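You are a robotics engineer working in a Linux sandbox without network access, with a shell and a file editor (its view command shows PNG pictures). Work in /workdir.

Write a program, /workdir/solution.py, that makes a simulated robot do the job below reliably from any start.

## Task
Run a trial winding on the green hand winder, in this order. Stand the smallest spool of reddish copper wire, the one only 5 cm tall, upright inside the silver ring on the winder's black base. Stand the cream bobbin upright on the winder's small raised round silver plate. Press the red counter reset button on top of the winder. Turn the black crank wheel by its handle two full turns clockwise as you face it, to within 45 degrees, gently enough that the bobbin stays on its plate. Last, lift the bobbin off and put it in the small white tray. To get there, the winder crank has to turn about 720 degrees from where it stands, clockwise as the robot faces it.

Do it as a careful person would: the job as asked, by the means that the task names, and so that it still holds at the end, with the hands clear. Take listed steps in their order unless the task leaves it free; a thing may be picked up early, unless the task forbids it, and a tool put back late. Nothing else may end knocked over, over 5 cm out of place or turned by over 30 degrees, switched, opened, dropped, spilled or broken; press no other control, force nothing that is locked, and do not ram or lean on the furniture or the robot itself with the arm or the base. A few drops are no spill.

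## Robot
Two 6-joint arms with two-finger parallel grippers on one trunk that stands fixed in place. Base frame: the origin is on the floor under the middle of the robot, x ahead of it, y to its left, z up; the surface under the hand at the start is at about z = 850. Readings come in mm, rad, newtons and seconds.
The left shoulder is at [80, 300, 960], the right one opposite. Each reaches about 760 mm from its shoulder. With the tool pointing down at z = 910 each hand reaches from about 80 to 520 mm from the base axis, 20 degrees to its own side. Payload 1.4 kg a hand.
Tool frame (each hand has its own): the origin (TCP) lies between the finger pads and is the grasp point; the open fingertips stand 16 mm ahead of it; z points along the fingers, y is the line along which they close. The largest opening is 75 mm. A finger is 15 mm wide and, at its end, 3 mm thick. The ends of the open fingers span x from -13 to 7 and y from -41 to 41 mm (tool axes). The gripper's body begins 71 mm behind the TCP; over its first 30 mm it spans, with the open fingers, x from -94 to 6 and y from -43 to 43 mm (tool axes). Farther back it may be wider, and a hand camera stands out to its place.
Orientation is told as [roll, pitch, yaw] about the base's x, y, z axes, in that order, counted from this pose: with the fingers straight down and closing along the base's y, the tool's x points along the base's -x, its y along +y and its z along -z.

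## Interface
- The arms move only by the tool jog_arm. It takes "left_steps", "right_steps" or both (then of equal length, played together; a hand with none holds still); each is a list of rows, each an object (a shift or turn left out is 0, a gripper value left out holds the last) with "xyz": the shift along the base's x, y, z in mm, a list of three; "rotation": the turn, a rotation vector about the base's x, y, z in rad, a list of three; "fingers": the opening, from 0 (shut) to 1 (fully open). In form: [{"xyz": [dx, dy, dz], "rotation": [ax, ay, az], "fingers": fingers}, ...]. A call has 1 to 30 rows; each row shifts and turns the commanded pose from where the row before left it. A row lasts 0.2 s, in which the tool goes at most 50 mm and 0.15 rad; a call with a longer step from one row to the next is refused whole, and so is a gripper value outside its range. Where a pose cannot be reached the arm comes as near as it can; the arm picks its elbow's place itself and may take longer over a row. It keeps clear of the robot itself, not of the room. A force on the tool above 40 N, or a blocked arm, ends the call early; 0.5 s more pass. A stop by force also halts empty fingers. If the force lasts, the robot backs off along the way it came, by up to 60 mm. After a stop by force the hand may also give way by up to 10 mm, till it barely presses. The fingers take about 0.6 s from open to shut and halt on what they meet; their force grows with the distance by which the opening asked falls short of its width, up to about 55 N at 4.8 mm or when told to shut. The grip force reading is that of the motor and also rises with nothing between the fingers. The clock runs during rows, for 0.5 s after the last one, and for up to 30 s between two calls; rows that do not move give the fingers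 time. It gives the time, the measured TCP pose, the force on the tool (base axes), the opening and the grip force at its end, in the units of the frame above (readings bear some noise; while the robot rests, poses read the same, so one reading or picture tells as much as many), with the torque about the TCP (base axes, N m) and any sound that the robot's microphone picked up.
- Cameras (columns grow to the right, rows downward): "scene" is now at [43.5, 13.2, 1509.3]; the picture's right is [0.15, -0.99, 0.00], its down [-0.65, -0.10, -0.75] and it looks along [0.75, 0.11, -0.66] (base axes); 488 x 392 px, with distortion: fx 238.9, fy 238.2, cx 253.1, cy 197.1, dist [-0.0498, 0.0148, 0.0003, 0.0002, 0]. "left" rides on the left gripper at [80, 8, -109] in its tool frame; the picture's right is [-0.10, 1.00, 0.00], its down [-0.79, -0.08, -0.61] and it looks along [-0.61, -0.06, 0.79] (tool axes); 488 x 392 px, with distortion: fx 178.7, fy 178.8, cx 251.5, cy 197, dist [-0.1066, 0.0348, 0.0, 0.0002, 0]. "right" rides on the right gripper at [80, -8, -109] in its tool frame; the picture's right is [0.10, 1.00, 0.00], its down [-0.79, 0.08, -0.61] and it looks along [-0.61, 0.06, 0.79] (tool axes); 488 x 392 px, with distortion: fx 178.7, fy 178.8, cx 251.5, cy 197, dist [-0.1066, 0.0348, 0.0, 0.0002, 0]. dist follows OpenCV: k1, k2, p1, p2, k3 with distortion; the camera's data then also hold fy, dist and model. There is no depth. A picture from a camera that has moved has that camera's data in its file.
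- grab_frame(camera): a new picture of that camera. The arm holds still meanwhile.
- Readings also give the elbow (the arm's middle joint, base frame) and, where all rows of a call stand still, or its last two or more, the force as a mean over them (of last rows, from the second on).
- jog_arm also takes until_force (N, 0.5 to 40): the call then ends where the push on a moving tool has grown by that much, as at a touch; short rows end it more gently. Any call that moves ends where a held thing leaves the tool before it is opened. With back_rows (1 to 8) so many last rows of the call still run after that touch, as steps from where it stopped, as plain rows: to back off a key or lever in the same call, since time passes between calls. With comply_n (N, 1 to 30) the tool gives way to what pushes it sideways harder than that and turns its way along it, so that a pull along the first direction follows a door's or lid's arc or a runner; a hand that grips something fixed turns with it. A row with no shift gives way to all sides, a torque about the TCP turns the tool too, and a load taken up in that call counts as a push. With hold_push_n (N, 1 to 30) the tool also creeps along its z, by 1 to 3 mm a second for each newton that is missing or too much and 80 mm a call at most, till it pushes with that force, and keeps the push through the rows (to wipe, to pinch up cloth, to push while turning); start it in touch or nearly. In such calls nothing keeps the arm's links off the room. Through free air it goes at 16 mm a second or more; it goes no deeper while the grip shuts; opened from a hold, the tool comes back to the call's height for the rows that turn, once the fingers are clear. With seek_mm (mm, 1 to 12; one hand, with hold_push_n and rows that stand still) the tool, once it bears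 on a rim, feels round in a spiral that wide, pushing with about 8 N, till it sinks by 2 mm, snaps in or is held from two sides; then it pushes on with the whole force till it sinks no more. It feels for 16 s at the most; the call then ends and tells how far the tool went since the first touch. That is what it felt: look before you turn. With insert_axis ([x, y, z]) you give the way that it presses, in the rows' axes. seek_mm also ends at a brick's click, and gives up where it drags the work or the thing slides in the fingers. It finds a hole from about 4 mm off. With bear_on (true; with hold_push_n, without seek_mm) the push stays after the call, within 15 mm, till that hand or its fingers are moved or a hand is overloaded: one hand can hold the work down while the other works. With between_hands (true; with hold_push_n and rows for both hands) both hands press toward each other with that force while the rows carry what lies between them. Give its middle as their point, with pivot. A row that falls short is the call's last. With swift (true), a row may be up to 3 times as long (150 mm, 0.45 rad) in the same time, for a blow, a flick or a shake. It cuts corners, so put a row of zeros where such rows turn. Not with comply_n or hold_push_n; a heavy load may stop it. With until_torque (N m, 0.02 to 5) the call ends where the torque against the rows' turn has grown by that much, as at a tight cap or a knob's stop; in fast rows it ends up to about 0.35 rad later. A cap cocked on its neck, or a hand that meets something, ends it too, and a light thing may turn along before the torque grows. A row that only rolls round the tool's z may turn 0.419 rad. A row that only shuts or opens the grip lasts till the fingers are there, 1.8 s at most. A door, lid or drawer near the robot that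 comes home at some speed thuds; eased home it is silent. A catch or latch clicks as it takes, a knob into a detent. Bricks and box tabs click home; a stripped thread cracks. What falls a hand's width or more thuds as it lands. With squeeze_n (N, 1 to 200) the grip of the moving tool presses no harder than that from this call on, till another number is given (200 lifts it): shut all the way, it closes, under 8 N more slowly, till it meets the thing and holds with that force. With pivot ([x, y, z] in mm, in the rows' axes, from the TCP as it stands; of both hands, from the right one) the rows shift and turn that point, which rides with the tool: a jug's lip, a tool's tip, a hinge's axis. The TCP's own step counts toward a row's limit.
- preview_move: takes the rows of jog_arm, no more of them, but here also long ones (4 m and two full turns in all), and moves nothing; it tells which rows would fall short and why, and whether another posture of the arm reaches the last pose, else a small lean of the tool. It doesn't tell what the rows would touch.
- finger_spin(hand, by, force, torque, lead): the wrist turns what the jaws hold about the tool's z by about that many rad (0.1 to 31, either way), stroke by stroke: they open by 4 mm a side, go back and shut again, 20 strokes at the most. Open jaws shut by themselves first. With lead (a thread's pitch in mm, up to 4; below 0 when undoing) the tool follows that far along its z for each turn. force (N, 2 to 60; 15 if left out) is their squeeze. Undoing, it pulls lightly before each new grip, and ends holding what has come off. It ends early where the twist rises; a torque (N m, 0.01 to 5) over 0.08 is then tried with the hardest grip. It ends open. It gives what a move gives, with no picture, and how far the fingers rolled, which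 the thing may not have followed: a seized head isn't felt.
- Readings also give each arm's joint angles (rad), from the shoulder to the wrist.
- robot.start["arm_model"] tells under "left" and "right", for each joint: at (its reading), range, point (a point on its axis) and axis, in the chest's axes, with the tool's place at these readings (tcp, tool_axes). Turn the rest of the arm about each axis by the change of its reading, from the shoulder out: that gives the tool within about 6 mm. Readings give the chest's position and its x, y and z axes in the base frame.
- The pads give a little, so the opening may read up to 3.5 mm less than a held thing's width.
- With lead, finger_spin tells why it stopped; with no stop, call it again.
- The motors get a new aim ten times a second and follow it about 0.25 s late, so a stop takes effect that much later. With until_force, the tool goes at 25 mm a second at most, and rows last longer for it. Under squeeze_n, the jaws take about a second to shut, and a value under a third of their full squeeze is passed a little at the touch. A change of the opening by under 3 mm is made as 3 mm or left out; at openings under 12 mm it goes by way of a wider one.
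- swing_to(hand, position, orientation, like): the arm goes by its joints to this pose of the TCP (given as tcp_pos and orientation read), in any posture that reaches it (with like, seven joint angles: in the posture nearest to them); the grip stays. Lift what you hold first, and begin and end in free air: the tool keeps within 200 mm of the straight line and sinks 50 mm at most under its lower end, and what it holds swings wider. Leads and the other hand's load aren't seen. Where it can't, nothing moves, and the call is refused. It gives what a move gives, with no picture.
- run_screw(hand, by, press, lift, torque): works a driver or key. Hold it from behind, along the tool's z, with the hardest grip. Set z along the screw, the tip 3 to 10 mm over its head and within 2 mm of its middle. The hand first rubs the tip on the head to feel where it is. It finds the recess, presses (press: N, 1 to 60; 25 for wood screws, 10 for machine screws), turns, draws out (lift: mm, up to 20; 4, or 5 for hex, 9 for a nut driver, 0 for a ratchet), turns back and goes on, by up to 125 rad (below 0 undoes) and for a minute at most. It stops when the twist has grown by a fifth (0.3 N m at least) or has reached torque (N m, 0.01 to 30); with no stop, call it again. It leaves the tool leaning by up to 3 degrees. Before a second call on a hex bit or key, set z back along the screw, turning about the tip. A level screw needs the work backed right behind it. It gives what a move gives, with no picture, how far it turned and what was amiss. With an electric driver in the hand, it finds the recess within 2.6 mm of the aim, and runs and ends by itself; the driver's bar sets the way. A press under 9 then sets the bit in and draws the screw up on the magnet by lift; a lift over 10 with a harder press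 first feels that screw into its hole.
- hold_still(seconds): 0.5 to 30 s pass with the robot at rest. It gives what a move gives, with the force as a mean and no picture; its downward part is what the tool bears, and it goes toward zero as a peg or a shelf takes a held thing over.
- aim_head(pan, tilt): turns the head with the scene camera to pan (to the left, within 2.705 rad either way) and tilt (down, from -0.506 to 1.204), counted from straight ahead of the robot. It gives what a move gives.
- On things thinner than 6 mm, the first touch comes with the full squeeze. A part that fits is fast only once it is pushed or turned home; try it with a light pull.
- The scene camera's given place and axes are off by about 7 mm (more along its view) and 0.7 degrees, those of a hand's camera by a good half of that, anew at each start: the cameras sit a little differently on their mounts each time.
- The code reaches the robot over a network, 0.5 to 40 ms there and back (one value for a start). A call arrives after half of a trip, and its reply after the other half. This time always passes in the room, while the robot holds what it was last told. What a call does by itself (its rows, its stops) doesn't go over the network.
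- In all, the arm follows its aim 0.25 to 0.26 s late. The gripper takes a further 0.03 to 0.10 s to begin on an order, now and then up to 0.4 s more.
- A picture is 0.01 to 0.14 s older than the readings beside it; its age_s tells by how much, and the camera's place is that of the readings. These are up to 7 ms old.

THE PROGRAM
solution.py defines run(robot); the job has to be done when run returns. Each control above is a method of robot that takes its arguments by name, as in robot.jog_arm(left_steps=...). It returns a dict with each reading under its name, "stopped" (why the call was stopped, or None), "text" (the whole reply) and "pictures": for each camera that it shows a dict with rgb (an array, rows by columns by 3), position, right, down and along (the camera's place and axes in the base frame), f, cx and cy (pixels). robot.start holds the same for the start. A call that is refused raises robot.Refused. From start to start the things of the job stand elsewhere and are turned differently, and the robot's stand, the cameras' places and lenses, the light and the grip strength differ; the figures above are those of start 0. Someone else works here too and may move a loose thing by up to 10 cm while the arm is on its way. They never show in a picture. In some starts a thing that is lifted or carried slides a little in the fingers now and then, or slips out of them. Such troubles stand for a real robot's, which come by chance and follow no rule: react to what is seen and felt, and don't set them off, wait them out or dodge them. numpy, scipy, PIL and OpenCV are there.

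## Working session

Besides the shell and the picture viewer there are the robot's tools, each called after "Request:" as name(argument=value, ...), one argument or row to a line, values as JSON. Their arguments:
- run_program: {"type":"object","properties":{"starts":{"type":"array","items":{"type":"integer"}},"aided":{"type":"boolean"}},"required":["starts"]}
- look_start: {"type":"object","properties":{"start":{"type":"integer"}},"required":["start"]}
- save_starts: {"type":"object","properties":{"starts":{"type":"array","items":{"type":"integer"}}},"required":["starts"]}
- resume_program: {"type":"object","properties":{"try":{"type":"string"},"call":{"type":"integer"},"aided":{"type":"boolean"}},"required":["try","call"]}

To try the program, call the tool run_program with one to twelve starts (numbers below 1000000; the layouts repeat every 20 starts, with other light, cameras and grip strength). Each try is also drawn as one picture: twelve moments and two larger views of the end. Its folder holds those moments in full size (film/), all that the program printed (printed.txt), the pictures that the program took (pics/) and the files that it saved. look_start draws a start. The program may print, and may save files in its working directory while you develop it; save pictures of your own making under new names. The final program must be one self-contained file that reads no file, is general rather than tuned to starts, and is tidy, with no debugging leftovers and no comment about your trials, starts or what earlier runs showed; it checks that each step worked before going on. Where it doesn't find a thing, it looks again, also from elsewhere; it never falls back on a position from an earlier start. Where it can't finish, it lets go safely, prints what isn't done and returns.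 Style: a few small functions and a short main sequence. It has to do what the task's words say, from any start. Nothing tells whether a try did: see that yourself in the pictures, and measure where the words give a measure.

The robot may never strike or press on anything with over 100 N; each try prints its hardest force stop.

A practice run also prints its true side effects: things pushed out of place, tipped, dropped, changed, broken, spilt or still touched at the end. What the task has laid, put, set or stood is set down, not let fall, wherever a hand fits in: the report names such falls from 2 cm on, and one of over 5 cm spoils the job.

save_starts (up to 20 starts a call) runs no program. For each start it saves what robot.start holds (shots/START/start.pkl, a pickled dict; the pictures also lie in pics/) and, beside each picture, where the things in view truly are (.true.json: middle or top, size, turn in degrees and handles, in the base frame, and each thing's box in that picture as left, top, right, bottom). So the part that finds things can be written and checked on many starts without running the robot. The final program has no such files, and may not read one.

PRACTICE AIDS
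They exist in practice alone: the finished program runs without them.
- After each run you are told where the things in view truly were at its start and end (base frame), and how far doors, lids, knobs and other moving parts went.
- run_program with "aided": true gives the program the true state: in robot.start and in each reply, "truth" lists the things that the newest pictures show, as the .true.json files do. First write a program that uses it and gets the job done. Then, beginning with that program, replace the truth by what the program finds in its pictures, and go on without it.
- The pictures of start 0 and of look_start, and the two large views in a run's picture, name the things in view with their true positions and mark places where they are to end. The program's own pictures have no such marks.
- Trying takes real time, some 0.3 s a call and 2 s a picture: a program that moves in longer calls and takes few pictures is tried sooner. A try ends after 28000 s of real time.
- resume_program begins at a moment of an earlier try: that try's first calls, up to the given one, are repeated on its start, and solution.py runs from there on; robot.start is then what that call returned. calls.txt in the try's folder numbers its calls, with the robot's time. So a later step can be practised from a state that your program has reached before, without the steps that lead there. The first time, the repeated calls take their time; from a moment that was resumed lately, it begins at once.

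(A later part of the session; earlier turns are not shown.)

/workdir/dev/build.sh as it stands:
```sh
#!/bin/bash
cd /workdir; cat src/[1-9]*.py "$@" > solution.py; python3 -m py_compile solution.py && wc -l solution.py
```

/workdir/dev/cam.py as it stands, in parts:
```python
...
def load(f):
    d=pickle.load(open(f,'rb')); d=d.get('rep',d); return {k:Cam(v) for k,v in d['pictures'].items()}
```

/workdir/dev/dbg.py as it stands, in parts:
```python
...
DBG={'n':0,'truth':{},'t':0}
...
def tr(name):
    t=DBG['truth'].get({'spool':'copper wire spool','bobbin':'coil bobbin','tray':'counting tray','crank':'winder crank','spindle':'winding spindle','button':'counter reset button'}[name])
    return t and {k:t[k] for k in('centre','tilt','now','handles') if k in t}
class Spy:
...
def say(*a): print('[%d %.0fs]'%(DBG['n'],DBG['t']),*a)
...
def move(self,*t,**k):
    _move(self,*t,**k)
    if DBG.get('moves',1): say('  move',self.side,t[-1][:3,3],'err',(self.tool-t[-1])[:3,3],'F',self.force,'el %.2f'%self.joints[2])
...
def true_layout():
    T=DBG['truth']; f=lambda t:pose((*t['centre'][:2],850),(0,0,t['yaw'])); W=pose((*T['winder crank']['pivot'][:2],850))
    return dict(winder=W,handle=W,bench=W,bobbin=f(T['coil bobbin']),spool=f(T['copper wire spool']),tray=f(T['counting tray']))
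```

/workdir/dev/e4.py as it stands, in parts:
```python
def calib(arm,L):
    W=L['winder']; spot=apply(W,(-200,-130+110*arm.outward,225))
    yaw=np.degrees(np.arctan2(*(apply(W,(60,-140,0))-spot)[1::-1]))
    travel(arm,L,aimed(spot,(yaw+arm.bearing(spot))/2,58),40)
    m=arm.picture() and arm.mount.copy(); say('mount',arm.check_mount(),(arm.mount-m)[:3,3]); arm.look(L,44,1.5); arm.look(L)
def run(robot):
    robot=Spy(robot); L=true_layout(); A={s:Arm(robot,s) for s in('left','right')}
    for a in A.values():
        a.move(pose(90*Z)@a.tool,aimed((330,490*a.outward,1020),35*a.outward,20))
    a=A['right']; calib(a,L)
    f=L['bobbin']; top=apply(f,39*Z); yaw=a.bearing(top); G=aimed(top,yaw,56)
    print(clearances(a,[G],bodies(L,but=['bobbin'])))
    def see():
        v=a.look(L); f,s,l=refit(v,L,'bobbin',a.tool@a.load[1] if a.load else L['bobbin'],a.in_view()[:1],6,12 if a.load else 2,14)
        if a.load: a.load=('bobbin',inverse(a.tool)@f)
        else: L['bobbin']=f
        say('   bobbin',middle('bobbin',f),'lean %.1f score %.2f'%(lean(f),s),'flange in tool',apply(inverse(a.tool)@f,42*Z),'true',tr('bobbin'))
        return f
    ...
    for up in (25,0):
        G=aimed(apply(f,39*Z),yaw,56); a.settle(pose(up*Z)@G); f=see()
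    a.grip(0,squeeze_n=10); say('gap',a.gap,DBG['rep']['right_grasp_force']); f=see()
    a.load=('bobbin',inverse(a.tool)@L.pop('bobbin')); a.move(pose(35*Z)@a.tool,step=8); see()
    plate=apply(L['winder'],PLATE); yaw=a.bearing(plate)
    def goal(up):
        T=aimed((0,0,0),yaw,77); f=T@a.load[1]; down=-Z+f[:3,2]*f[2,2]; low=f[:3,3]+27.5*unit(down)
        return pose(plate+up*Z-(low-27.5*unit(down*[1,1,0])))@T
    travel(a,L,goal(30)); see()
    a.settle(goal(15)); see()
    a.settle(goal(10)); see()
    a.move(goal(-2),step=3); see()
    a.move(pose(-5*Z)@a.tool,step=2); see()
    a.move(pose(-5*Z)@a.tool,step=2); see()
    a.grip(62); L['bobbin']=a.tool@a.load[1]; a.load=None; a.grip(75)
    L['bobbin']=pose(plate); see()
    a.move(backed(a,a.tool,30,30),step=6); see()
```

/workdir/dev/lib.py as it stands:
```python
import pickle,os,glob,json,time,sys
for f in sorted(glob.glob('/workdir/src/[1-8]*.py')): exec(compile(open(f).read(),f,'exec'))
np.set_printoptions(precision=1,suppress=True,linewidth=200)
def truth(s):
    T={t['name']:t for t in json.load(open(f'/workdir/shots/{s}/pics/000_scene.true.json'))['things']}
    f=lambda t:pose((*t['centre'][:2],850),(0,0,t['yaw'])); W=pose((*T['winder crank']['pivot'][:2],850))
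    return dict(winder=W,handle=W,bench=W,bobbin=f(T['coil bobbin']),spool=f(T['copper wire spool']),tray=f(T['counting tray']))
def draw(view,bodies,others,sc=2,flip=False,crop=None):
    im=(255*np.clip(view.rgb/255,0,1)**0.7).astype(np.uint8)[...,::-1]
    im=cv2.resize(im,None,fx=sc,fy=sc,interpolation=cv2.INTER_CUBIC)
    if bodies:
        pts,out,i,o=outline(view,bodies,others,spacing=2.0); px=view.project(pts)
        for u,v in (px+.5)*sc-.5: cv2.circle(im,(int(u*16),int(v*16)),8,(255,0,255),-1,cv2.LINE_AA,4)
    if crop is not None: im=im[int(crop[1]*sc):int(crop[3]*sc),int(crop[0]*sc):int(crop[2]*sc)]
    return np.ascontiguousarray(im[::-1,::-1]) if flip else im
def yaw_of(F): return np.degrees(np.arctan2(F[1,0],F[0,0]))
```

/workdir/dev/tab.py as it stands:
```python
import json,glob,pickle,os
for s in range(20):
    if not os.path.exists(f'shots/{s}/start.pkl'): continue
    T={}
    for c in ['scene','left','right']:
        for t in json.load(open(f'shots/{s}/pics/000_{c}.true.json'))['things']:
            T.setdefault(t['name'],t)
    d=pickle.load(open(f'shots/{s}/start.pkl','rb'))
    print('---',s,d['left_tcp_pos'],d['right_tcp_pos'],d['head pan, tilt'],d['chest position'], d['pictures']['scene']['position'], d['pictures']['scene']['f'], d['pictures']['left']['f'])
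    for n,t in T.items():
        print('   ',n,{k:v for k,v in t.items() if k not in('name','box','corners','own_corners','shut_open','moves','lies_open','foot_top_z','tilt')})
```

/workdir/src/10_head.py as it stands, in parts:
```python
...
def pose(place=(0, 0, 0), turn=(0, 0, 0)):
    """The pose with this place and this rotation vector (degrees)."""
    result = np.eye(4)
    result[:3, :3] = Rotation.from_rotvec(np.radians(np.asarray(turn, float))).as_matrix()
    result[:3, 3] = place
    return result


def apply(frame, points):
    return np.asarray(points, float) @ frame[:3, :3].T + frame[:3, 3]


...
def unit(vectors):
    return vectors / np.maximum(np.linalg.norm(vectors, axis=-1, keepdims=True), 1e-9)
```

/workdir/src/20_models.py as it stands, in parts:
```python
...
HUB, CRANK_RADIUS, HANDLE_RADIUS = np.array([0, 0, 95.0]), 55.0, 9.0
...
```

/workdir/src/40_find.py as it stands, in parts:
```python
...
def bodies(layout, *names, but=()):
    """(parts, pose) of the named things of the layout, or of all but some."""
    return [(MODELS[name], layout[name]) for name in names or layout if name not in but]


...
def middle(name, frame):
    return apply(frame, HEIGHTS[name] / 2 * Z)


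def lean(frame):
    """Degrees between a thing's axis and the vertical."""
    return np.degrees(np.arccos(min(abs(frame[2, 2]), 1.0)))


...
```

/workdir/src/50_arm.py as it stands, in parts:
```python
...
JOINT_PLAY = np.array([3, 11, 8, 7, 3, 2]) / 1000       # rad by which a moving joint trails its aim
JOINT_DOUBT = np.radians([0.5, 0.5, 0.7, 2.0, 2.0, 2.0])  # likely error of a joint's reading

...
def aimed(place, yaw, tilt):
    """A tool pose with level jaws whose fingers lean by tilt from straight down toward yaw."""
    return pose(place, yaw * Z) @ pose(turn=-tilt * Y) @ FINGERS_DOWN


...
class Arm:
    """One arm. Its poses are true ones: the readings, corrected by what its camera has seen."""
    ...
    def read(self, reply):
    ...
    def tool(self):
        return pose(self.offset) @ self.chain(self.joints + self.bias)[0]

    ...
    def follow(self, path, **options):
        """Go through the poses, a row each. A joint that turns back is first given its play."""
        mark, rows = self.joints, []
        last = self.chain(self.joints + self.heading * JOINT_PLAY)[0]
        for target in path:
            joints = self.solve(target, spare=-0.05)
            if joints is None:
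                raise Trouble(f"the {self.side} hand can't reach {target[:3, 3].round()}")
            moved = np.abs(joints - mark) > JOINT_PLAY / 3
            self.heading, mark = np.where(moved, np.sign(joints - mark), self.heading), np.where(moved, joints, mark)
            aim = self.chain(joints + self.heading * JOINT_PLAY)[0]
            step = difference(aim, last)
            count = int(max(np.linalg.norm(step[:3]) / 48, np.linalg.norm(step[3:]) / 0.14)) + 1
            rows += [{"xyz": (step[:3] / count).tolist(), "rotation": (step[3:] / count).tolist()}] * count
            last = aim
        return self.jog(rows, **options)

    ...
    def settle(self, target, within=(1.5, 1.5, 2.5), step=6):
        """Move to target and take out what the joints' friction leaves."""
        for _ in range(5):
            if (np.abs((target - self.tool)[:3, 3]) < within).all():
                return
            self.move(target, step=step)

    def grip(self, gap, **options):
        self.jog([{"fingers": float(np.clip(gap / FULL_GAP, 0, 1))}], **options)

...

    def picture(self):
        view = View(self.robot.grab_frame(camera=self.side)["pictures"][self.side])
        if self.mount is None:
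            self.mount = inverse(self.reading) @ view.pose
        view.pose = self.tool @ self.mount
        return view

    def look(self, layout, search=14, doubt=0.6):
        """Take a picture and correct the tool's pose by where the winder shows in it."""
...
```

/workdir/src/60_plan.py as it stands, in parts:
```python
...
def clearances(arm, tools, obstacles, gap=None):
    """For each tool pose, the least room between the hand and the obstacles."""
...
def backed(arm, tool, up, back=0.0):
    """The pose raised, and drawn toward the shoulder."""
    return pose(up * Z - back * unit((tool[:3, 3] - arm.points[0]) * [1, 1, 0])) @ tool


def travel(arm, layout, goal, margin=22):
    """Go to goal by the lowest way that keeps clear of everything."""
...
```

View /workdir/dev/a.png

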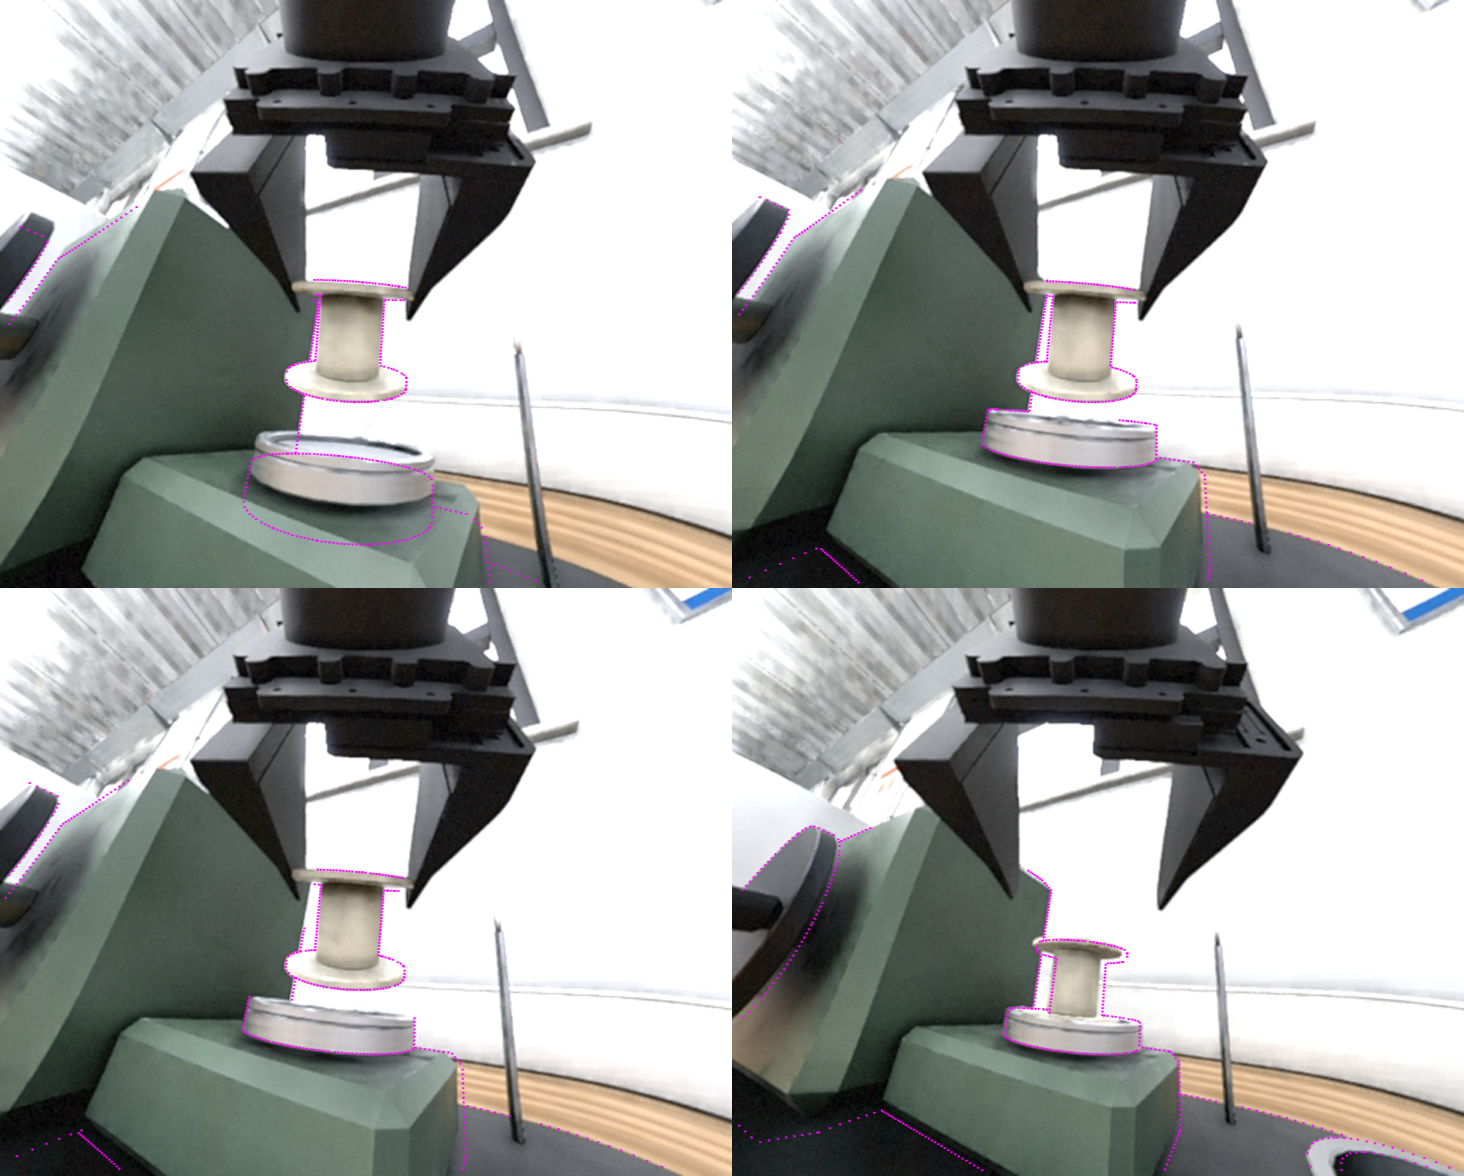

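```bash
cd /workdir; cat > dev/v2.py <<'E'
exec(open('/workdir/dev/lib.py').read())
for f in sorted(glob.glob('/workdir/runs/006_start2/look*.pkl')):
    d=pickle.load(open(f,'rb')); p=d['pic']
    print(f[-7:-4],np.array(p['position']),p.get('age_s'),(d['before']@d['mount'])[:3,3], (d['before']@d['mount'])[:3,3]-p['position'],d['truth']['coil bobbin']['centre'])
print(p.keys())
E
python3 dev/v2.py; cat runs/006_start2/calls.txt | cut -c1-200 | sed -n 18,30p; ls runs/006_start2 runs/006_start2/pics | head -80
```

```text
006 [ 332.  -109.2 1063.9] 0.113 [ 342.  -102.2 1067.4] [10.   7.   3.5] [577.0, 4.0, 872.0]
007 [ 332.  -109.2 1063.9] 0.116 [ 338.1 -111.3 1048.2] [  6.1  -2.1 -15.7] [577.0, 4.0, 872.0]
009 [424.7 -86.  960.9] 0.091 [427.4 -89.5 943.2] [  2.7  -3.5 -17.7] [577.0, 4.0, 872.0]
012 [466.3 -61.5 928.5] 0.112 [471.7 -64.7 912.7] [  5.4  -3.2 -15.8] [577.0, 4.0, 872.0]
015 [466.4 -61.1 903.7] 0.09 [471.3 -65.1 887.2] [  4.9  -4.  -16.5] [577.0, 4.0, 872.0]
017 [465.5 -61.7 901.3] 0.09 [469.3 -65.2 883.7] [  3.8  -3.5 -17.6] [576.0, 5.0, 872.0]
019 [463.8 -61.6 935.3] 0.108 [469.2 -64.2 918.6] [  5.4  -2.6 -16.7] [575.0, 5.0, 902.0]
021 [607.7 -32.3 959.1] 0.117 [616.8 -34.6 936.7] [  9.1  -2.3 -22.4] [719.0, 27.0, 957.0]
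024 [604.  -35.8 944.8] 0.102 [615.3 -37.8 923. ] [ 11.3  -2.  -21.8] [720.0, 24.0, 953.0]
029 [600.5 -36.5 942.1] 0.1 [614.8 -36.9 918. ] [ 14.3  -0.4 -24.1] [718.0, 19.0, 954.0]
031 [600.6 -34.3 932.3] 0.114 [617.4 -36.5 909.8] [ 16.8  -2.2 -22.5] [719.0, 21.0, 945.0]
033 [600.6 -33.6 929.7] 0.106 [617.8 -37.3 907.4] [ 17.2  -3.7 -22.3] [719.0, 22.0, 943.0]
035 [601.9 -32.8 928.6] 0.098 [618.4 -38.9 907.5] [ 16.5  -6.1 -21.1] [720.0, 22.0, 943.0]
038 [601.2 -32.4 923.7] 0.088 [618.3 -38.8 903. ] [ 17.1  -6.4 -20.7] [733.0, 34.0, 934.0]
040 [572.9 -46.7 948.5] 0.11 [589.8 -52.4 928.4] [ 16.9  -5.7 -20.1] [733.0, 34.0, 934.0]
dict_keys(['position', 'right', 'down', 'along', 'f', 'cx', 'cy', 'fy', 'dist', 'model', 'age_s', 'rgb'])
18 26.1 s jog_arm
19 26.1 s grab_frame
20 29.2 s jog_arm
21 29.2 s grab_frame
22 30.7 s jog_arm
23 31.6 s jog_arm
24 31.6 s grab_frame
25 32.5 s jog_arm
26 33.2 s jog_arm
27 34.0 s jog_arm
28 34.9 s jog_arm
29 34.9 s grab_frame
30 36.6 s jog_arm
runs/006_start2:
calls.txt
film
film.png
look006.pkl
look007.pkl
look009.pkl
look012.pkl
look015.pkl
look017.pkl
look019.pkl
look021.pkl
look024.pkl
look029.pkl
look031.pkl
look033.pkl
look035.pkl
look038.pkl
look040.pkl
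pics
printed.txt
solution.py

runs/006_start2/pics:
000_left.json
000_left.png
000_right.json
000_right.png
000_scene.json
000_scene.png
006_right.json
006_right.png
007_right.json
007_right.png
008_right.json
008_right.png
009_right.json
009_right.png
011_right.json
011_right.png
015_right.json
015_right.png
018_right.json
018_right.png
021_right.json
021_right.png
023_right.json
023_right.png
025_right.json
025_right.png
029_right.json
029_right.png
034_right.json
034_right.png
037_right.json
037_right.png
039_right.json
039_right.png
041_right.json
041_right.png
044_right.json
044_right.png
047_right.json
047_right.png
```

```bash
cd /workdir; python3 - <<'E'
s=open('dev/e4.py').read()
i=s.index("    travel(a,L,goal(30)); see()")
s=s[:i]+'''    DBG['moves']=0
    def rec(tag):
        v=a.picture(); t=tr('bobbin'); f=a.tool@a.load[1]
        say(tag,'tool',a.tool[:3,3],'true-est',np.array(t['centre'])-middle('bobbin',f),'tilt',t['tilt']-lean(f),'picpos',np.array(DBG['pic']['position']),'q',(a.joints*1000).round(),'F',a.force)
    G=goal(50)
    travel(a,L,G); rec('arrive')
    for k in range(3):
        a.read(robot.hold_still(seconds=0.5)); rec('hold')
    r=unit((G[:3,3]-a.points[0])*[1,1,0]); s=np.cross(Z,r)
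    for name,d in (('up',25*Z),('down',-25*Z),('back',-60*r),('side',-30*s),('back-down',-60*r-20*Z),('small up',6*Z),('small down',-6*Z),('back',-100*r)):
        a.move(pose(d)@G,step=10); rec('  at '+name)
        a.move(G,step=20 if name=='back' else 8); rec('from '+name)
        a.read(robot.hold_still(seconds=0.5)); rec('  hold')
'''
open('dev/e5.py','w').write(s)
E
dev/build.sh dev/dbg.py dev/e5.py
```

```text
775 solution.py
```

Request:
run_program(
  starts=[2],
  aided=true,
)

```text
start 2: the program ran to its end; ended at 62 s after 74 calls; force stops 0; side effects: bobbin is still touched; picture: runs/007_start2/film.png
truly, at the start (base frame, mm): copper wire spool middle [527.0, -267.0, 875.0], turned 157.0 degrees; spool stand top [740.0, -135.0, 862.0], turned -90.0 degrees; coil bobbin middle [577.0, 4.0, 872.0], turned 53.0 degrees; winder plate top [730.0, 30.0, 912.0], turned -90.0 degrees; counter reset button middle [700.0, 145.0, 1047.0], slid to -0.0 (shut 0.0, open 4.0); winder crank middle [622.0, 194.0, 945.0], turned to 0.0 degrees (shut 0.0, open 360.0); counting tray middle [406.0, -266.0, 867.0], turned 75.0 degrees; winding card middle [510.0, 510.0, 850.0], its own corners [[400.0, 576.0, 850.0], [410.0, 429.0, 850.0], [620.0, 444.0, 850.0], [610.0, 591.0, 850.0]], 100% lying open; winding spindle middle [730.0, 30.0, 908.0], turned to 0.0 degrees (shut 0.0, open 360.0)
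truly, at the end (base frame, mm): spool stand top [740.0, -135.0, 862.0], turned -90.0 degrees; coil bobbin middle [720.0, 28.0, 995.0], turned 51.0 degrees; winder plate top [730.0, 30.0, 912.0], turned -90.0 degrees; counter reset button middle [700.0, 145.0, 1047.0], slid to -0.0 (shut 0.0, open 4.0); winder crank middle [622.0, 194.0, 945.0], turned to 0.0 degrees (shut 0.0, open 360.0); counting tray middle [406.0, -266.0, 867.0], turned 75.0 degrees; winding spindle middle [730.0, 30.0, 908.0], turned to 0.0 degrees (shut 0.0, open 360.0); winding card middle [510.0, 510.0, 850.0], its own corners [[400.0, 576.0, 850.0], [410.0, 429.0, 850.0], [620.0, 444.0, 850.0], [610.0, 591.0, 850.0]], 100% lying open
truly, parts that move: counter reset button slides from 0 (shut) to 4 (open) mm: -0 at the start, -0 to -0 on the way, -0 at the end; winder crank turns from 0 (shut) to 360 (open) degrees: 0 at the start, 0 to 0 on the way, 0 at the end; winding spindle turns from 0 (shut) to 360 (open) degrees: 0 at the start, 0 to 0 on the way, 0 at the end; bobbins drawer slides from 0 (shut) to 390 (open) mm: 0 at the start, 0 to 0 on the way, 0 at the end
5068230304790546 picpos [603.8 -33.6 972.3] q [ 481. 1014.  740.  -34. 1575.  -59.] F [4.1 2.  1.4]
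[50 46s]   hold tool [714.5  21.9 993.7] true-est [-0.6  0.7 -1.4] tilt 0.45069095503723133 picpos [603.7 -33.5 972.1] q [ 481. 1014.  742.  -36. 1575.  -59.] F [2.8 0.7 0.6]
[52 48s]   at back-down tool [664.5  -5.8 992.4] true-est [ 2.9  3.2 -2.4] tilt 0.41278582457688273 picpos [555.5 -58.6 965.7] q [ 483.  706. 1335. -356. 1593.  -56.] F [8.5 4.2 0.4]
[54 50s] from back-down tool [ 714.3   21.3 1009.5] true-est [ 0.1  0.1 -3.5] tilt 0.3545416621217399 picpos [604.2 -33.  983.5] q [ 482.  985.  766.  -68. 1582.  -55.] F [-15.1  -8.8  -3.4]
[56 51s]   hold tool [ 714.3   21.1 1009.5] true-est [ 0.2  0.3 -1.5] tilt 0.4729847993916714 picpos [604.2 -33.1 983.7] q [ 481.  986.  763.  -63. 1582.  -55.] F [-9.5 -4.9 -2.3]
[58 52s]   at small up tool [ 716.5   21.7 1015.8] true-est [-0.1 -0.3 -1.8] tilt 0.3116580910369322 picpos [605.7 -31.4 989.8] q [ 484. 1003.  707.  -28. 1594.  -55.] F [-10.2  -5.3  -1.5]
[60 53s] from small up tool [717.1  19.9 998. ] true-est [-1.3  2.6 -1.9] tilt -0.32608919787253043 picpos [605.6 -34.1 974.7] q [ 479. 1014.  736.  -44. 1585.  -54.] F [-2.1 -1.7 -0.4]
[62 54s]   hold tool [717.1  19.8 998.1] true-est [-1.3  2.7 -2. ] tilt -0.3260568056262585 picpos [605.6 -34.1 974.8] q [ 479. 1014.  736.  -44. 1585.  -54.] F [-0.9 -0.4  0.2]
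[64 55s]   at small down tool [715.1  22.1 995.7] true-est [-0.4  0.4 -3.5] tilt -0.2599163519612624 picpos [603.8 -32.  972.7] q [ 484. 1009.  754.  -55. 1589.  -56.] F [ 2.4 -0.7 -0.2]
[66 56s] from small down tool [ 717.1   20.2 1015.1] true-est [-1.7  3.1 -4.2] tilt 0.12225619589208847 picpos [606.8 -33.4 988.7] q [ 478.  999.  722.  -41. 1578.  -54.] F [ 3.2  1.9 -3. ]
[68 57s]   hold tool [ 716.7   21.  1014.8] true-est [-1.3  2.3 -2.9] tilt 0.11526304836156953 picpos [606.5 -32.7 988.4] q [ 480.  998.  723.  -42. 1582.  -54.] F [-2.3 -1.8 -3.2]
[70 59s]   at back tool [ 624.2  -21.5 1006.5] true-est [ 3.4  1.9 -2.5] tilt -0.09206880237914561 picpos [515.3 -75.7 980.7] q [ 489.  525. 1566. -398. 1590.  -52.] F [ 8.9  5.  -0.3]
[72 61s] from back tool [ 716.3   20.2 1012.2] true-est [ -4.    1.1 -22.3] tilt -2.0626531040900318 picpos [605.8 -33.1 985.2] q [ 480.  990.  753.  -66. 1585.  -53.] F [-14.2  -8.   -3.5]
[74 62s]   hold tool [ 715.7   19.8 1010.3] true-est [-1.3  3.6 -1.3] tilt 0.44453374437984294 picpos [605.3 -33.9 984.8] q [ 479.  991.  751.  -56. 1584.  -53.] F [-12.6  -5.8  -3.3]
```

```bash
cd /workdir; tail -27 runs/007_start2/printed.txt | sed -E 's/(tilt -?[0-9]+\.[0-9])[0-9]*/\1/; s/picpos \[[^]]*\]//' | cut -c1-200
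```

```text
[22 29s] hold tool [ 717.3   20.1 1013.3] true-est [-1.8  3.3 -1.3] tilt 0.5  q [ 479. 1005.  709.  -27. 1586.  -53.] F [-8.9 -4.4 -2.5]
[24 30s] hold tool [ 717.3   20.  1013.3] true-est [-1.8  3.4 -1.3] tilt 0.5  q [ 479. 1005.  710.  -27. 1586.  -53.] F [-8.7 -4.4 -2.1]
[26 31s] hold tool [ 717.4   20.  1013.3] true-est [-1.9  3.4 -1.3] tilt 0.5  q [ 479. 1006.  708.  -26. 1585.  -53.] F [-8.5 -4.1 -1.6]
[28 32s]   at up tool [ 714.    22.5 1025. ] true-est [-3.2 -1.  -2.8] tilt -0.1  q [ 484. 1023.  610.   76. 1587.  -54.] F [-4.  -2.3 -3.1]
[30 33s] from up tool [ 718.2   21.3 1004.1] true-est [-1.7  3.1 -4. ] tilt -0.3  q [ 480. 1014.  729.  -54. 1586.  -55.] F [12.6  6.2  2. ]
[32 34s]   hold tool [ 718.1   21.2 1002.8] true-est [-2.6  3.3 -3.7] tilt -0.1  q [ 480. 1016.  727.  -50. 1586.  -56.] F [12.3  6.   1. ]
[34 35s]   at down tool [714.9  22.6 980.2] true-est [ 0.7  1.8 -3.1] tilt -0.0  q [ 484. 1003.  838. -146. 1587.  -51.] F [8.1 4.3 0.5]
[36 37s] from down tool [ 716.8   19.5 1023.3] true-est [-1.6  4.7 -2.5] tilt 0.0  q [ 478.  982.  739.  -60. 1584.  -54.] F [-5.5 -2.8 -1.5]
[38 38s]   hold tool [ 716.8   19.4 1023.4] true-est [-1.6  3.8 -1.6] tilt 0.0  q [ 478.  981.  739.  -60. 1584.  -54.] F [-4.9 -2.  -1.4]
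[40 40s]   at back tool [661.   -4.9 991. ] true-est [ 2.9  1.6 -1.7] tilt 0.5  q [ 486.  703. 1311. -291. 1593.  -58.] F [3.1 1.3 1.2]
[42 41s] from back tool [ 715.6   19.8 1008.1] true-est [ -3.    2.6 -10. ] tilt -1.1  q [ 480.  995.  745.  -47. 1586.  -56.] F [-15.3  -7.4  -2.9]
[44 42s]   hold tool [ 715.6   19.6 1008. ] true-est [-1.   3.8 -1.9] tilt -0.1  q [ 479.  994.  748.  -50. 1583.  -55.] F [-11.9  -5.6  -3.3]
[46 44s]   at side tool [ 729.2   -4.8 1012.6] true-est [-1.8  4.2 -0.7] tilt 0.1  q [ 431.  999.  730.  -49. 1542.  -61.] F [-8.2 -2.8 -2.2]
[48 45s] from side tool [714.6  21.8 994. ] true-est [-0.7  0.8 -1.7] tilt 0.4  q [ 481. 1014.  740.  -34. 1575.  -59.] F [4.1 2.  1.4]
[50 46s]   hold tool [714.5  21.9 993.7] true-est [-0.6  0.7 -1.4] tilt 0.4  q [ 481. 1014.  742.  -36. 1575.  -59.] F [2.8 0.7 0.6]
[52 48s]   at back-down tool [664.5  -5.8 992.4] true-est [ 2.9  3.2 -2.4] tilt 0.4  q [ 483.  706. 1335. -356. 1593.  -56.] F [8.5 4.2 0.4]
[54 50s] from back-down tool [ 714.3   21.3 1009.5] true-est [ 0.1  0.1 -3.5] tilt 0.3  q [ 482.  985.  766.  -68. 1582.  -55.] F [-15.1  -8.8  -3.4]
[56 51s]   hold tool [ 714.3   21.1 1009.5] true-est [ 0.2  0.3 -1.5] tilt 0.4  q [ 481.  986.  763.  -63. 1582.  -55.] F [-9.5 -4.9 -2.3]
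[58 52s]   at small up tool [ 716.5   21.7 1015.8] true-est [-0.1 -0.3 -1.8] tilt 0.3  q [ 484. 1003.  707.  -28. 1594.  -55.] F [-10.2  -5.3  -1.5]
[60 53s] from small up tool [717.1  19.9 998. ] true-est [-1.3  2.6 -1.9] tilt -0.3  q [ 479. 1014.  736.  -44. 1585.  -54.] F [-2.1 -1.7 -0.4]
[62 54s]   hold tool [717.1  19.8 998.1] true-est [-1.3  2.7 -2. ] tilt -0.3  q [ 479. 1014.  736.  -44. 1585.  -54.] F [-0.9 -0.4  0.2]
[64 55s]   at small down tool [715.1  22.1 995.7] true-est [-0.4  0.4 -3.5] tilt -0.2  q [ 484. 1009.  754.  -55. 1589.  -56.] F [ 2.4 -0.7 -0.2]
[66 56s] from small down tool [ 717.1   20.2 1015.1] true-est [-1.7  3.1 -4.2] tilt 0.1  q [ 478.  999.  722.  -41. 1578.  -54.] F [ 3.2  1.9 -3. ]
[68 57s]   hold tool [ 716.7   21.  1014.8] true-est [-1.3  2.3 -2.9] tilt 0.1  q [ 480.  998.  723.  -42. 1582.  -54.] F [-2.3 -1.8 -3.2]
[70 59s]   at back tool [ 624.2  -21.5 1006.5] true-est [ 3.4  1.9 -2.5] tilt -0.0  q [ 489.  525. 1566. -398. 1590.  -52.] F [ 8.9  5.  -0.3]
[72 61s] from back tool [ 716.3   20.2 1012.2] true-est [ -4.    1.1 -22.3] tilt -2.0  q [ 480.  990.  753.  -66. 1585.  -53.] F [-14.2  -8.   -3.5]
[74 62s]   hold tool [ 715.7   19.8 1010.3] true-est [-1.3  3.6 -1.3] tilt 0.4  q [ 479.  991.  751.  -56. 1584.  -53.] F [-12.6  -5.8  -3.3]
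```

```bash
cd /workdir
python3 - <<'E'
s=open('src/50_arm.py').read()
s=s.replace('''JOINT_DOUBT =''','''JOINT_PACE = np.array([6, 5, 6, 10, 10, 14]) / 100      # rad a row; faster joints trail more
JOINT_DOUBT =''',1)
s=s.replace('''        mark, rows = self.joints, []
''','''        mark, before, rows = self.joints, self.joints, []
''')
s=s.replace('''            count = int(max(np.linalg.norm(step[:3]) / 48, np.linalg.norm(step[3:]) / 0.14)) + 1
''','''            count = 1 + int(max(np.linalg.norm(step[:3]) / 48, np.linalg.norm(step[3:]) / 0.14,
                                *np.abs(joints - before) / JOINT_PACE))
''')
s=s.replace("            last = aim\n","            last, before = aim, joints\n")
s=s.replace('''    def picture(self):
''','''    def picture(self):
        self.read(self.robot.hold_still(seconds=0.5))
''')
open('src/50_arm.py','w').write(s)
s=open('dev/e4.py').read()
s=s[:s.index('def run(robot)')]
open('dev/cal.py','w').write(s)
open('dev/e6.py','w').write('''
def handle_pose(L,angle): return L['winder']@pose(HUB)@pose(turn=angle*X)@pose(-HUB)
def run(robot):
    robot=Spy(robot); L=true_layout(); A={s:Arm(robot,s) for s in('left','right')}; DBG['moves']=0
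    for a in A.values():
        a.move(pose(90*Z)@a.tool,aimed((330,490*a.outward,1020),35*a.outward,20))
    a=A['left']; calib(a,L); W=L['winder']
    G=lambda ang:aimed(apply(handle_pose(L,ang),HUB-55*Y-70*X),0,44)
    print(clearances(a,[G(k) for k in range(0,360,30)],bodies(L,but=['handle']),18))
    a.grip(45)
    travel(a,L,backed(a,G(0),45,30)); a.look(L)
    a.settle(pose(20*Z)@G(0)); a.look(L); a.settle(G(0)); a.look(L)
    a.grip(0,squeeze_n=20); say('gap',a.gap,DBG['rep']['left_grasp_force'],a.force,DBG['rep']['text'][:600])
    for k in range(0,360,45):
        st=a.follow([G(k+j) for j in range(5,46,5)])
        v=a.picture(); t=tr('crank'); h=np.array(t['handles'][0]['at'] if isinstance(t['handles'][0],dict) and 'at' in t['handles'][0] else [0,0,0])
        say(k+45,'err',(a.tool-G(k+45))[:3,3],'F',a.force,'gap',a.gap,t,tr('spindle')['now'])
''')
E
dev/build.sh dev/dbg.py dev/cal.py dev/e6.py; python3 dev/tab.py 2>/dev/null | head -24
```

```text
760 solution.py
--- 0 [397.6, 298.6, 884.8] [397.6, -298.0, 884.2] [0.147, 0.717] [-0.0, -0.1, 959.9] [  43.5   13.2 1509.3] 238.9 178.7
    copper wire spool {'centre': [556.0, -139.0, 875.0], 'size': [56.0, 55.0, 50.0], 'yaw': -79.0}
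    spool stand {'top': [740.0, -235.0, 862.0], 'size': [110.0, 110.0], 'yaw': -90.0}
    coil bobbin {'centre': [526.0, -12.0, 872.0], 'size': [55.0, 55.0, 44.0], 'yaw': -2.0}
    winder plate {'top': [730.0, -70.0, 912.0], 'size': [56.0, 56.0], 'yaw': -90.0}
    winder crank {'centre': [622.0, 94.0, 945.0], 'handles': [[585.0, 45.0, 945.0]], 'axis': [1.0, 0.0, 0.0], 'pivot': [650.0, 100.0, 945.0], 'now': 0.0}
    counting tray {'centre': [423.0, -143.0, 867.0], 'size': [140.0, 110.0, 35.0], 'yaw': 88.0}
    winding card {'centre': [510.0, 410.0, 850.0], 'top_z': 851.0}
    damp stator {'centre': [550.0, -643.0, 886.0], 'size': [100.0, 100.0, 72.0], 'yaw': -90.0}
    winding spindle {'centre': [730.0, -70.0, 908.0], 'axis': [0.0, 0.0, 1.0], 'pivot': [730.0, -70.0, 910.0], 'now': 0.0}
--- 1 [398.4, 302.0, 885.6] [288.0, -573.2, 888.7] [-0.232, 0.897] [-0.1, -0.1, 960.1] [  32.7  -18.6 1493.9] 258.3 178.7
    copper wire spool {'centre': [523.0, -299.0, 875.0], 'size': [56.0, 55.0, 50.0], 'yaw': 26.0}
    spool stand {'top': [690.0, -285.0, 862.0], 'size': [110.0, 110.0], 'yaw': -90.0}
    coil bobbin {'centre': [501.0, -165.0, 872.0], 'size': [55.0, 55.0, 44.0], 'yaw': 121.0}
    winder plate {'top': [680.0, -120.0, 912.0], 'size': [56.0, 56.0], 'yaw': -90.0}
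    counter reset button {'centre': [650.0, -5.0, 1047.0], 'handles': [[650.0, -5.0, 1051.0]], 'axis': [0.0, 0.0, -1.0], 'now': -0.0}
    winder crank {'centre': [572.0, 44.0, 945.0], 'handles': [[535.0, -5.0, 945.0]], 'axis': [1.0, 0.0, 0.0], 'pivot': [600.0, 50.0, 945.0], 'now': 0.0}
    counting tray {'centre': [349.0, -147.0, 867.0], 'size': [140.0, 110.0, 35.0], 'yaw': 93.0}
    winding card {'centre': [460.0, 360.0, 850.0], 'top_z': 851.0}
    damp stator {'centre': [500.0, -812.0, 886.0], 'size': [100.0, 100.0, 72.0], 'yaw': -90.0}
    bobbins drawer {'centre': [499.0, -800.0, 708.0], 'handles': [[282.0, -800.0, 719.0]], 'axis': [-1.0, 0.0, 0.0], 'now': 0.0}
    wedges drawer {'centre': [499.0, -800.0, 573.0], 'handles': [[282.0, -800.0, 584.0]], 'axis': [-1.0, 0.0, 0.0], 'now': 0.0}
    stator {'centre': [500.0, -962.0, 886.0], 'size': [100.0, 100.0, 72.0], 'yaw': -90.0}
--- 2 [397.0, 301.7, 884.7] [308.0, -302.3, 884.2] [-0.112, 0.819] [-0.0, -0.1, 960.0] [  38.8   -9.5 1500.4] 235.1 178.7
```

Request:
run_program(
  starts=[0],
  aided=true,
)

```text
start 0: the program ran to its end; ended at 66 s after 48 calls; force stops 0; side effects: winder crank is still touched; picture: runs/008_start0/film.png
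truly, at the start (base frame, mm): copper wire spool middle [556.0, -139.0, 875.0], turned -79.0 degrees; spool stand top [740.0, -235.0, 862.0], turned -90.0 degrees; coil bobbin middle [526.0, -12.0, 872.0], turned -2.0 degrees; winder plate top [730.0, -70.0, 912.0], turned -90.0 degrees; winder crank middle [622.0, 94.0, 945.0], turned to 0.0 degrees (shut 0.0, open 360.0); counting tray middle [423.0, -143.0, 867.0], turned 88.0 degrees; winding card middle [510.0, 410.0, 850.0], its own corners [[400.0, 476.0, 850.0], [410.0, 329.0, 850.0], [620.0, 344.0, 850.0], [610.0, 491.0, 850.0]], 100% lying open; damp stator middle [550.0, -643.0, 886.0], turned -90.0 degrees; winding spindle middle [730.0, -70.0, 908.0], turned to 0.0 degrees (shut 0.0, open 360.0)
truly, at the end (base frame, mm): copper wire spool middle [556.0, -139.0, 875.0], turned -79.0 degrees; spool stand top [740.0, -235.0, 862.0], turned -90.0 degrees; coil bobbin middle [526.0, -12.0, 872.0], turned -2.0 degrees; winder plate top [730.0, -70.0, 912.0], turned -22.0 degrees; winder crank middle [622.0, 95.0, 948.0], turned to 323.4 degrees (shut 0.0, open 360.0); counting tray middle [423.0, -143.0, 867.0], turned 88.0 degrees; winding spindle middle [730.0, -70.0, 908.0], turned to 2587.6 degrees (shut 0.0, open 360.0); damp stator middle [550.0, -643.0, 886.0], turned -90.0 degrees; stator middle [550.0, -793.0, 886.0], turned -90.0 degrees
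truly, parts that move: winder crank turns from 0 (shut) to 360 (open) degrees: 0 at the start, 0 to 323.4 on the way, 323.4 at the end; winding spindle turns from 0 (shut) to 360 (open) degrees: 0 at the start, -0.3 to 2587.6 on the way, 2587.6 at the end; counter reset button slides from 0 (shut) to 4 (open) mm: -0 at the start, -0 to -0 on the way, -0 at the end
[7 17s] mount True [1.1 4.1 4.4]
[9 18s] look left 0.42 tool [ 447.    85.  1070.7] [-27.5  56.6  -0.1] corr [-3.3  5.6 -4. ] [ 0.9  1.2 -0.3]
[11 20s] look left 0.44 tool [ 447.1   85.  1070.9] [-27.5  56.6  -0.1] corr [0.2 0.  0.2] [-0.  0. -0.]
[26.2 20.  20.  20.  20.  20.  26.2 26.2 26.2 26.2 26.2 26.2]
[15 26s] look left 0.43 tool [552.5  56.1 991.6] [-0.6 43.8 -0. ] corr [ 0.1 -4.3  0.1] [-0.3  0.2 -0.3]
[20 31s] look left 0.39 tool [579.4  45.2 965.5] [ 0.  43.7  0. ] corr [-0.1 -0.1 -0.8] [ 0.   0.2 -0. ]
[23 34s] look left 0.35 tool [581.4  45.9 948.1] [ 0.5 43.6  0.1] corr [0.6 0.2 0.8] [-0.1  0.2  0.2]
[24 36s] gap 18.2 16.9 [ 5.8 -3.1  1.5] time_s: 36.3
left_tcp_pos: [584.9, 42.3, 948.5]
left_orientation: [-0.024, -0.801, 0.028]
left_force: [5.8, -3.1, 1.5]
left_mean force: [3.67, -2.54, 0.3]
left_wrist_torque: [-0.04, 0.03, -0.04]
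left_finger_gap: 18.2
left_grasp_force: 16.9
left_joint angles: [0.532, 0.771, 0.0, 1.033, 0.609, 1.941, 0.408]
left_elbow: [235.9, 195.9, 1149.0]
right_tcp_pos: [329.1, -490.2, 1019.1]
right_orientation: [-0.005, -0.346, -0.609]
right_force: [1.6, -1.4, 0.4]
right_mean force: [1.69, -0.85, 0.4]
right_wrist_torque: [-0.01, 0.04, 0.02]
right_finger_gap: 75.0
right_grasp_force: 0.0
right_joint angles: [-
[27 40s] 45 err [  2.5 -14.9  31.3] F [ 0.5 -4.6  5.1] gap 18.5 {'centre': [622.0, 94.0, 945.0], 'now': 4.8, 'handles': [[585.0, 45.0, 940.0]]} 38.5
[30 43s] 90 err [  2.7 -22.4  -3.4] F [ 2.2 -8.5  3.4] gap 18.5 {'centre': [622.0, 97.0, 940.0], 'now': 63.1, 'handles': [[585.0, 75.0, 896.0]]} 504.5
[33 47s] 135 err [  1.    4.7 -17. ] F [ 3.8 -6.   0.1] gap 17.4 {'centre': [622.0, 104.0, 941.0], 'now': 139.1, 'handles': [[585.0, 142.0, 909.0]]} 1112.5
[36 51s] 180 err [  0.1   2.2 -19.5] F [ 4.8 -6.2 -7. ] gap 16.8 {'centre': [622.0, 106.0, 945.0], 'now': 183.5, 'handles': [[585.0, 155.0, 948.0]]} 1468.4
[39 55s] 225 err [ -3.    5.5 -21.9] F [  0.9  -1.5 -10.7] gap 17.1 {'centre': [622.0, 105.0, 949.0], 'now': 219.3, 'handles': [[585.0, 143.0, 980.0]]} 1754.6
[42 58s] 270 err [ -4.9  23.9 -20.5] F [  0.6   3.7 -14.4] gap 18.2 {'centre': [622.0, 103.0, 950.0], 'now': 241.8, 'handles': [[585.0, 126.0, 993.0]]} 1934.2
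[45 62s] 315 err [-4.8 40.4  4.6] F [ 3.3  7.1 -7. ] gap 18.2 {'centre': [622.0, 101.0, 951.0], 'now': 263.6, 'handles': [[585.0, 106.0, 1000.0]]} 2108.9
[48 66s] 360 err [-3.2  4.1 23.7] F [4.3 1.6 4.2] gap 17.9 {'centre': [622.0, 95.0, 948.0], 'now': 323.4, 'handles': [[585.0, 56.0, 978.0]]} 2587.6
```

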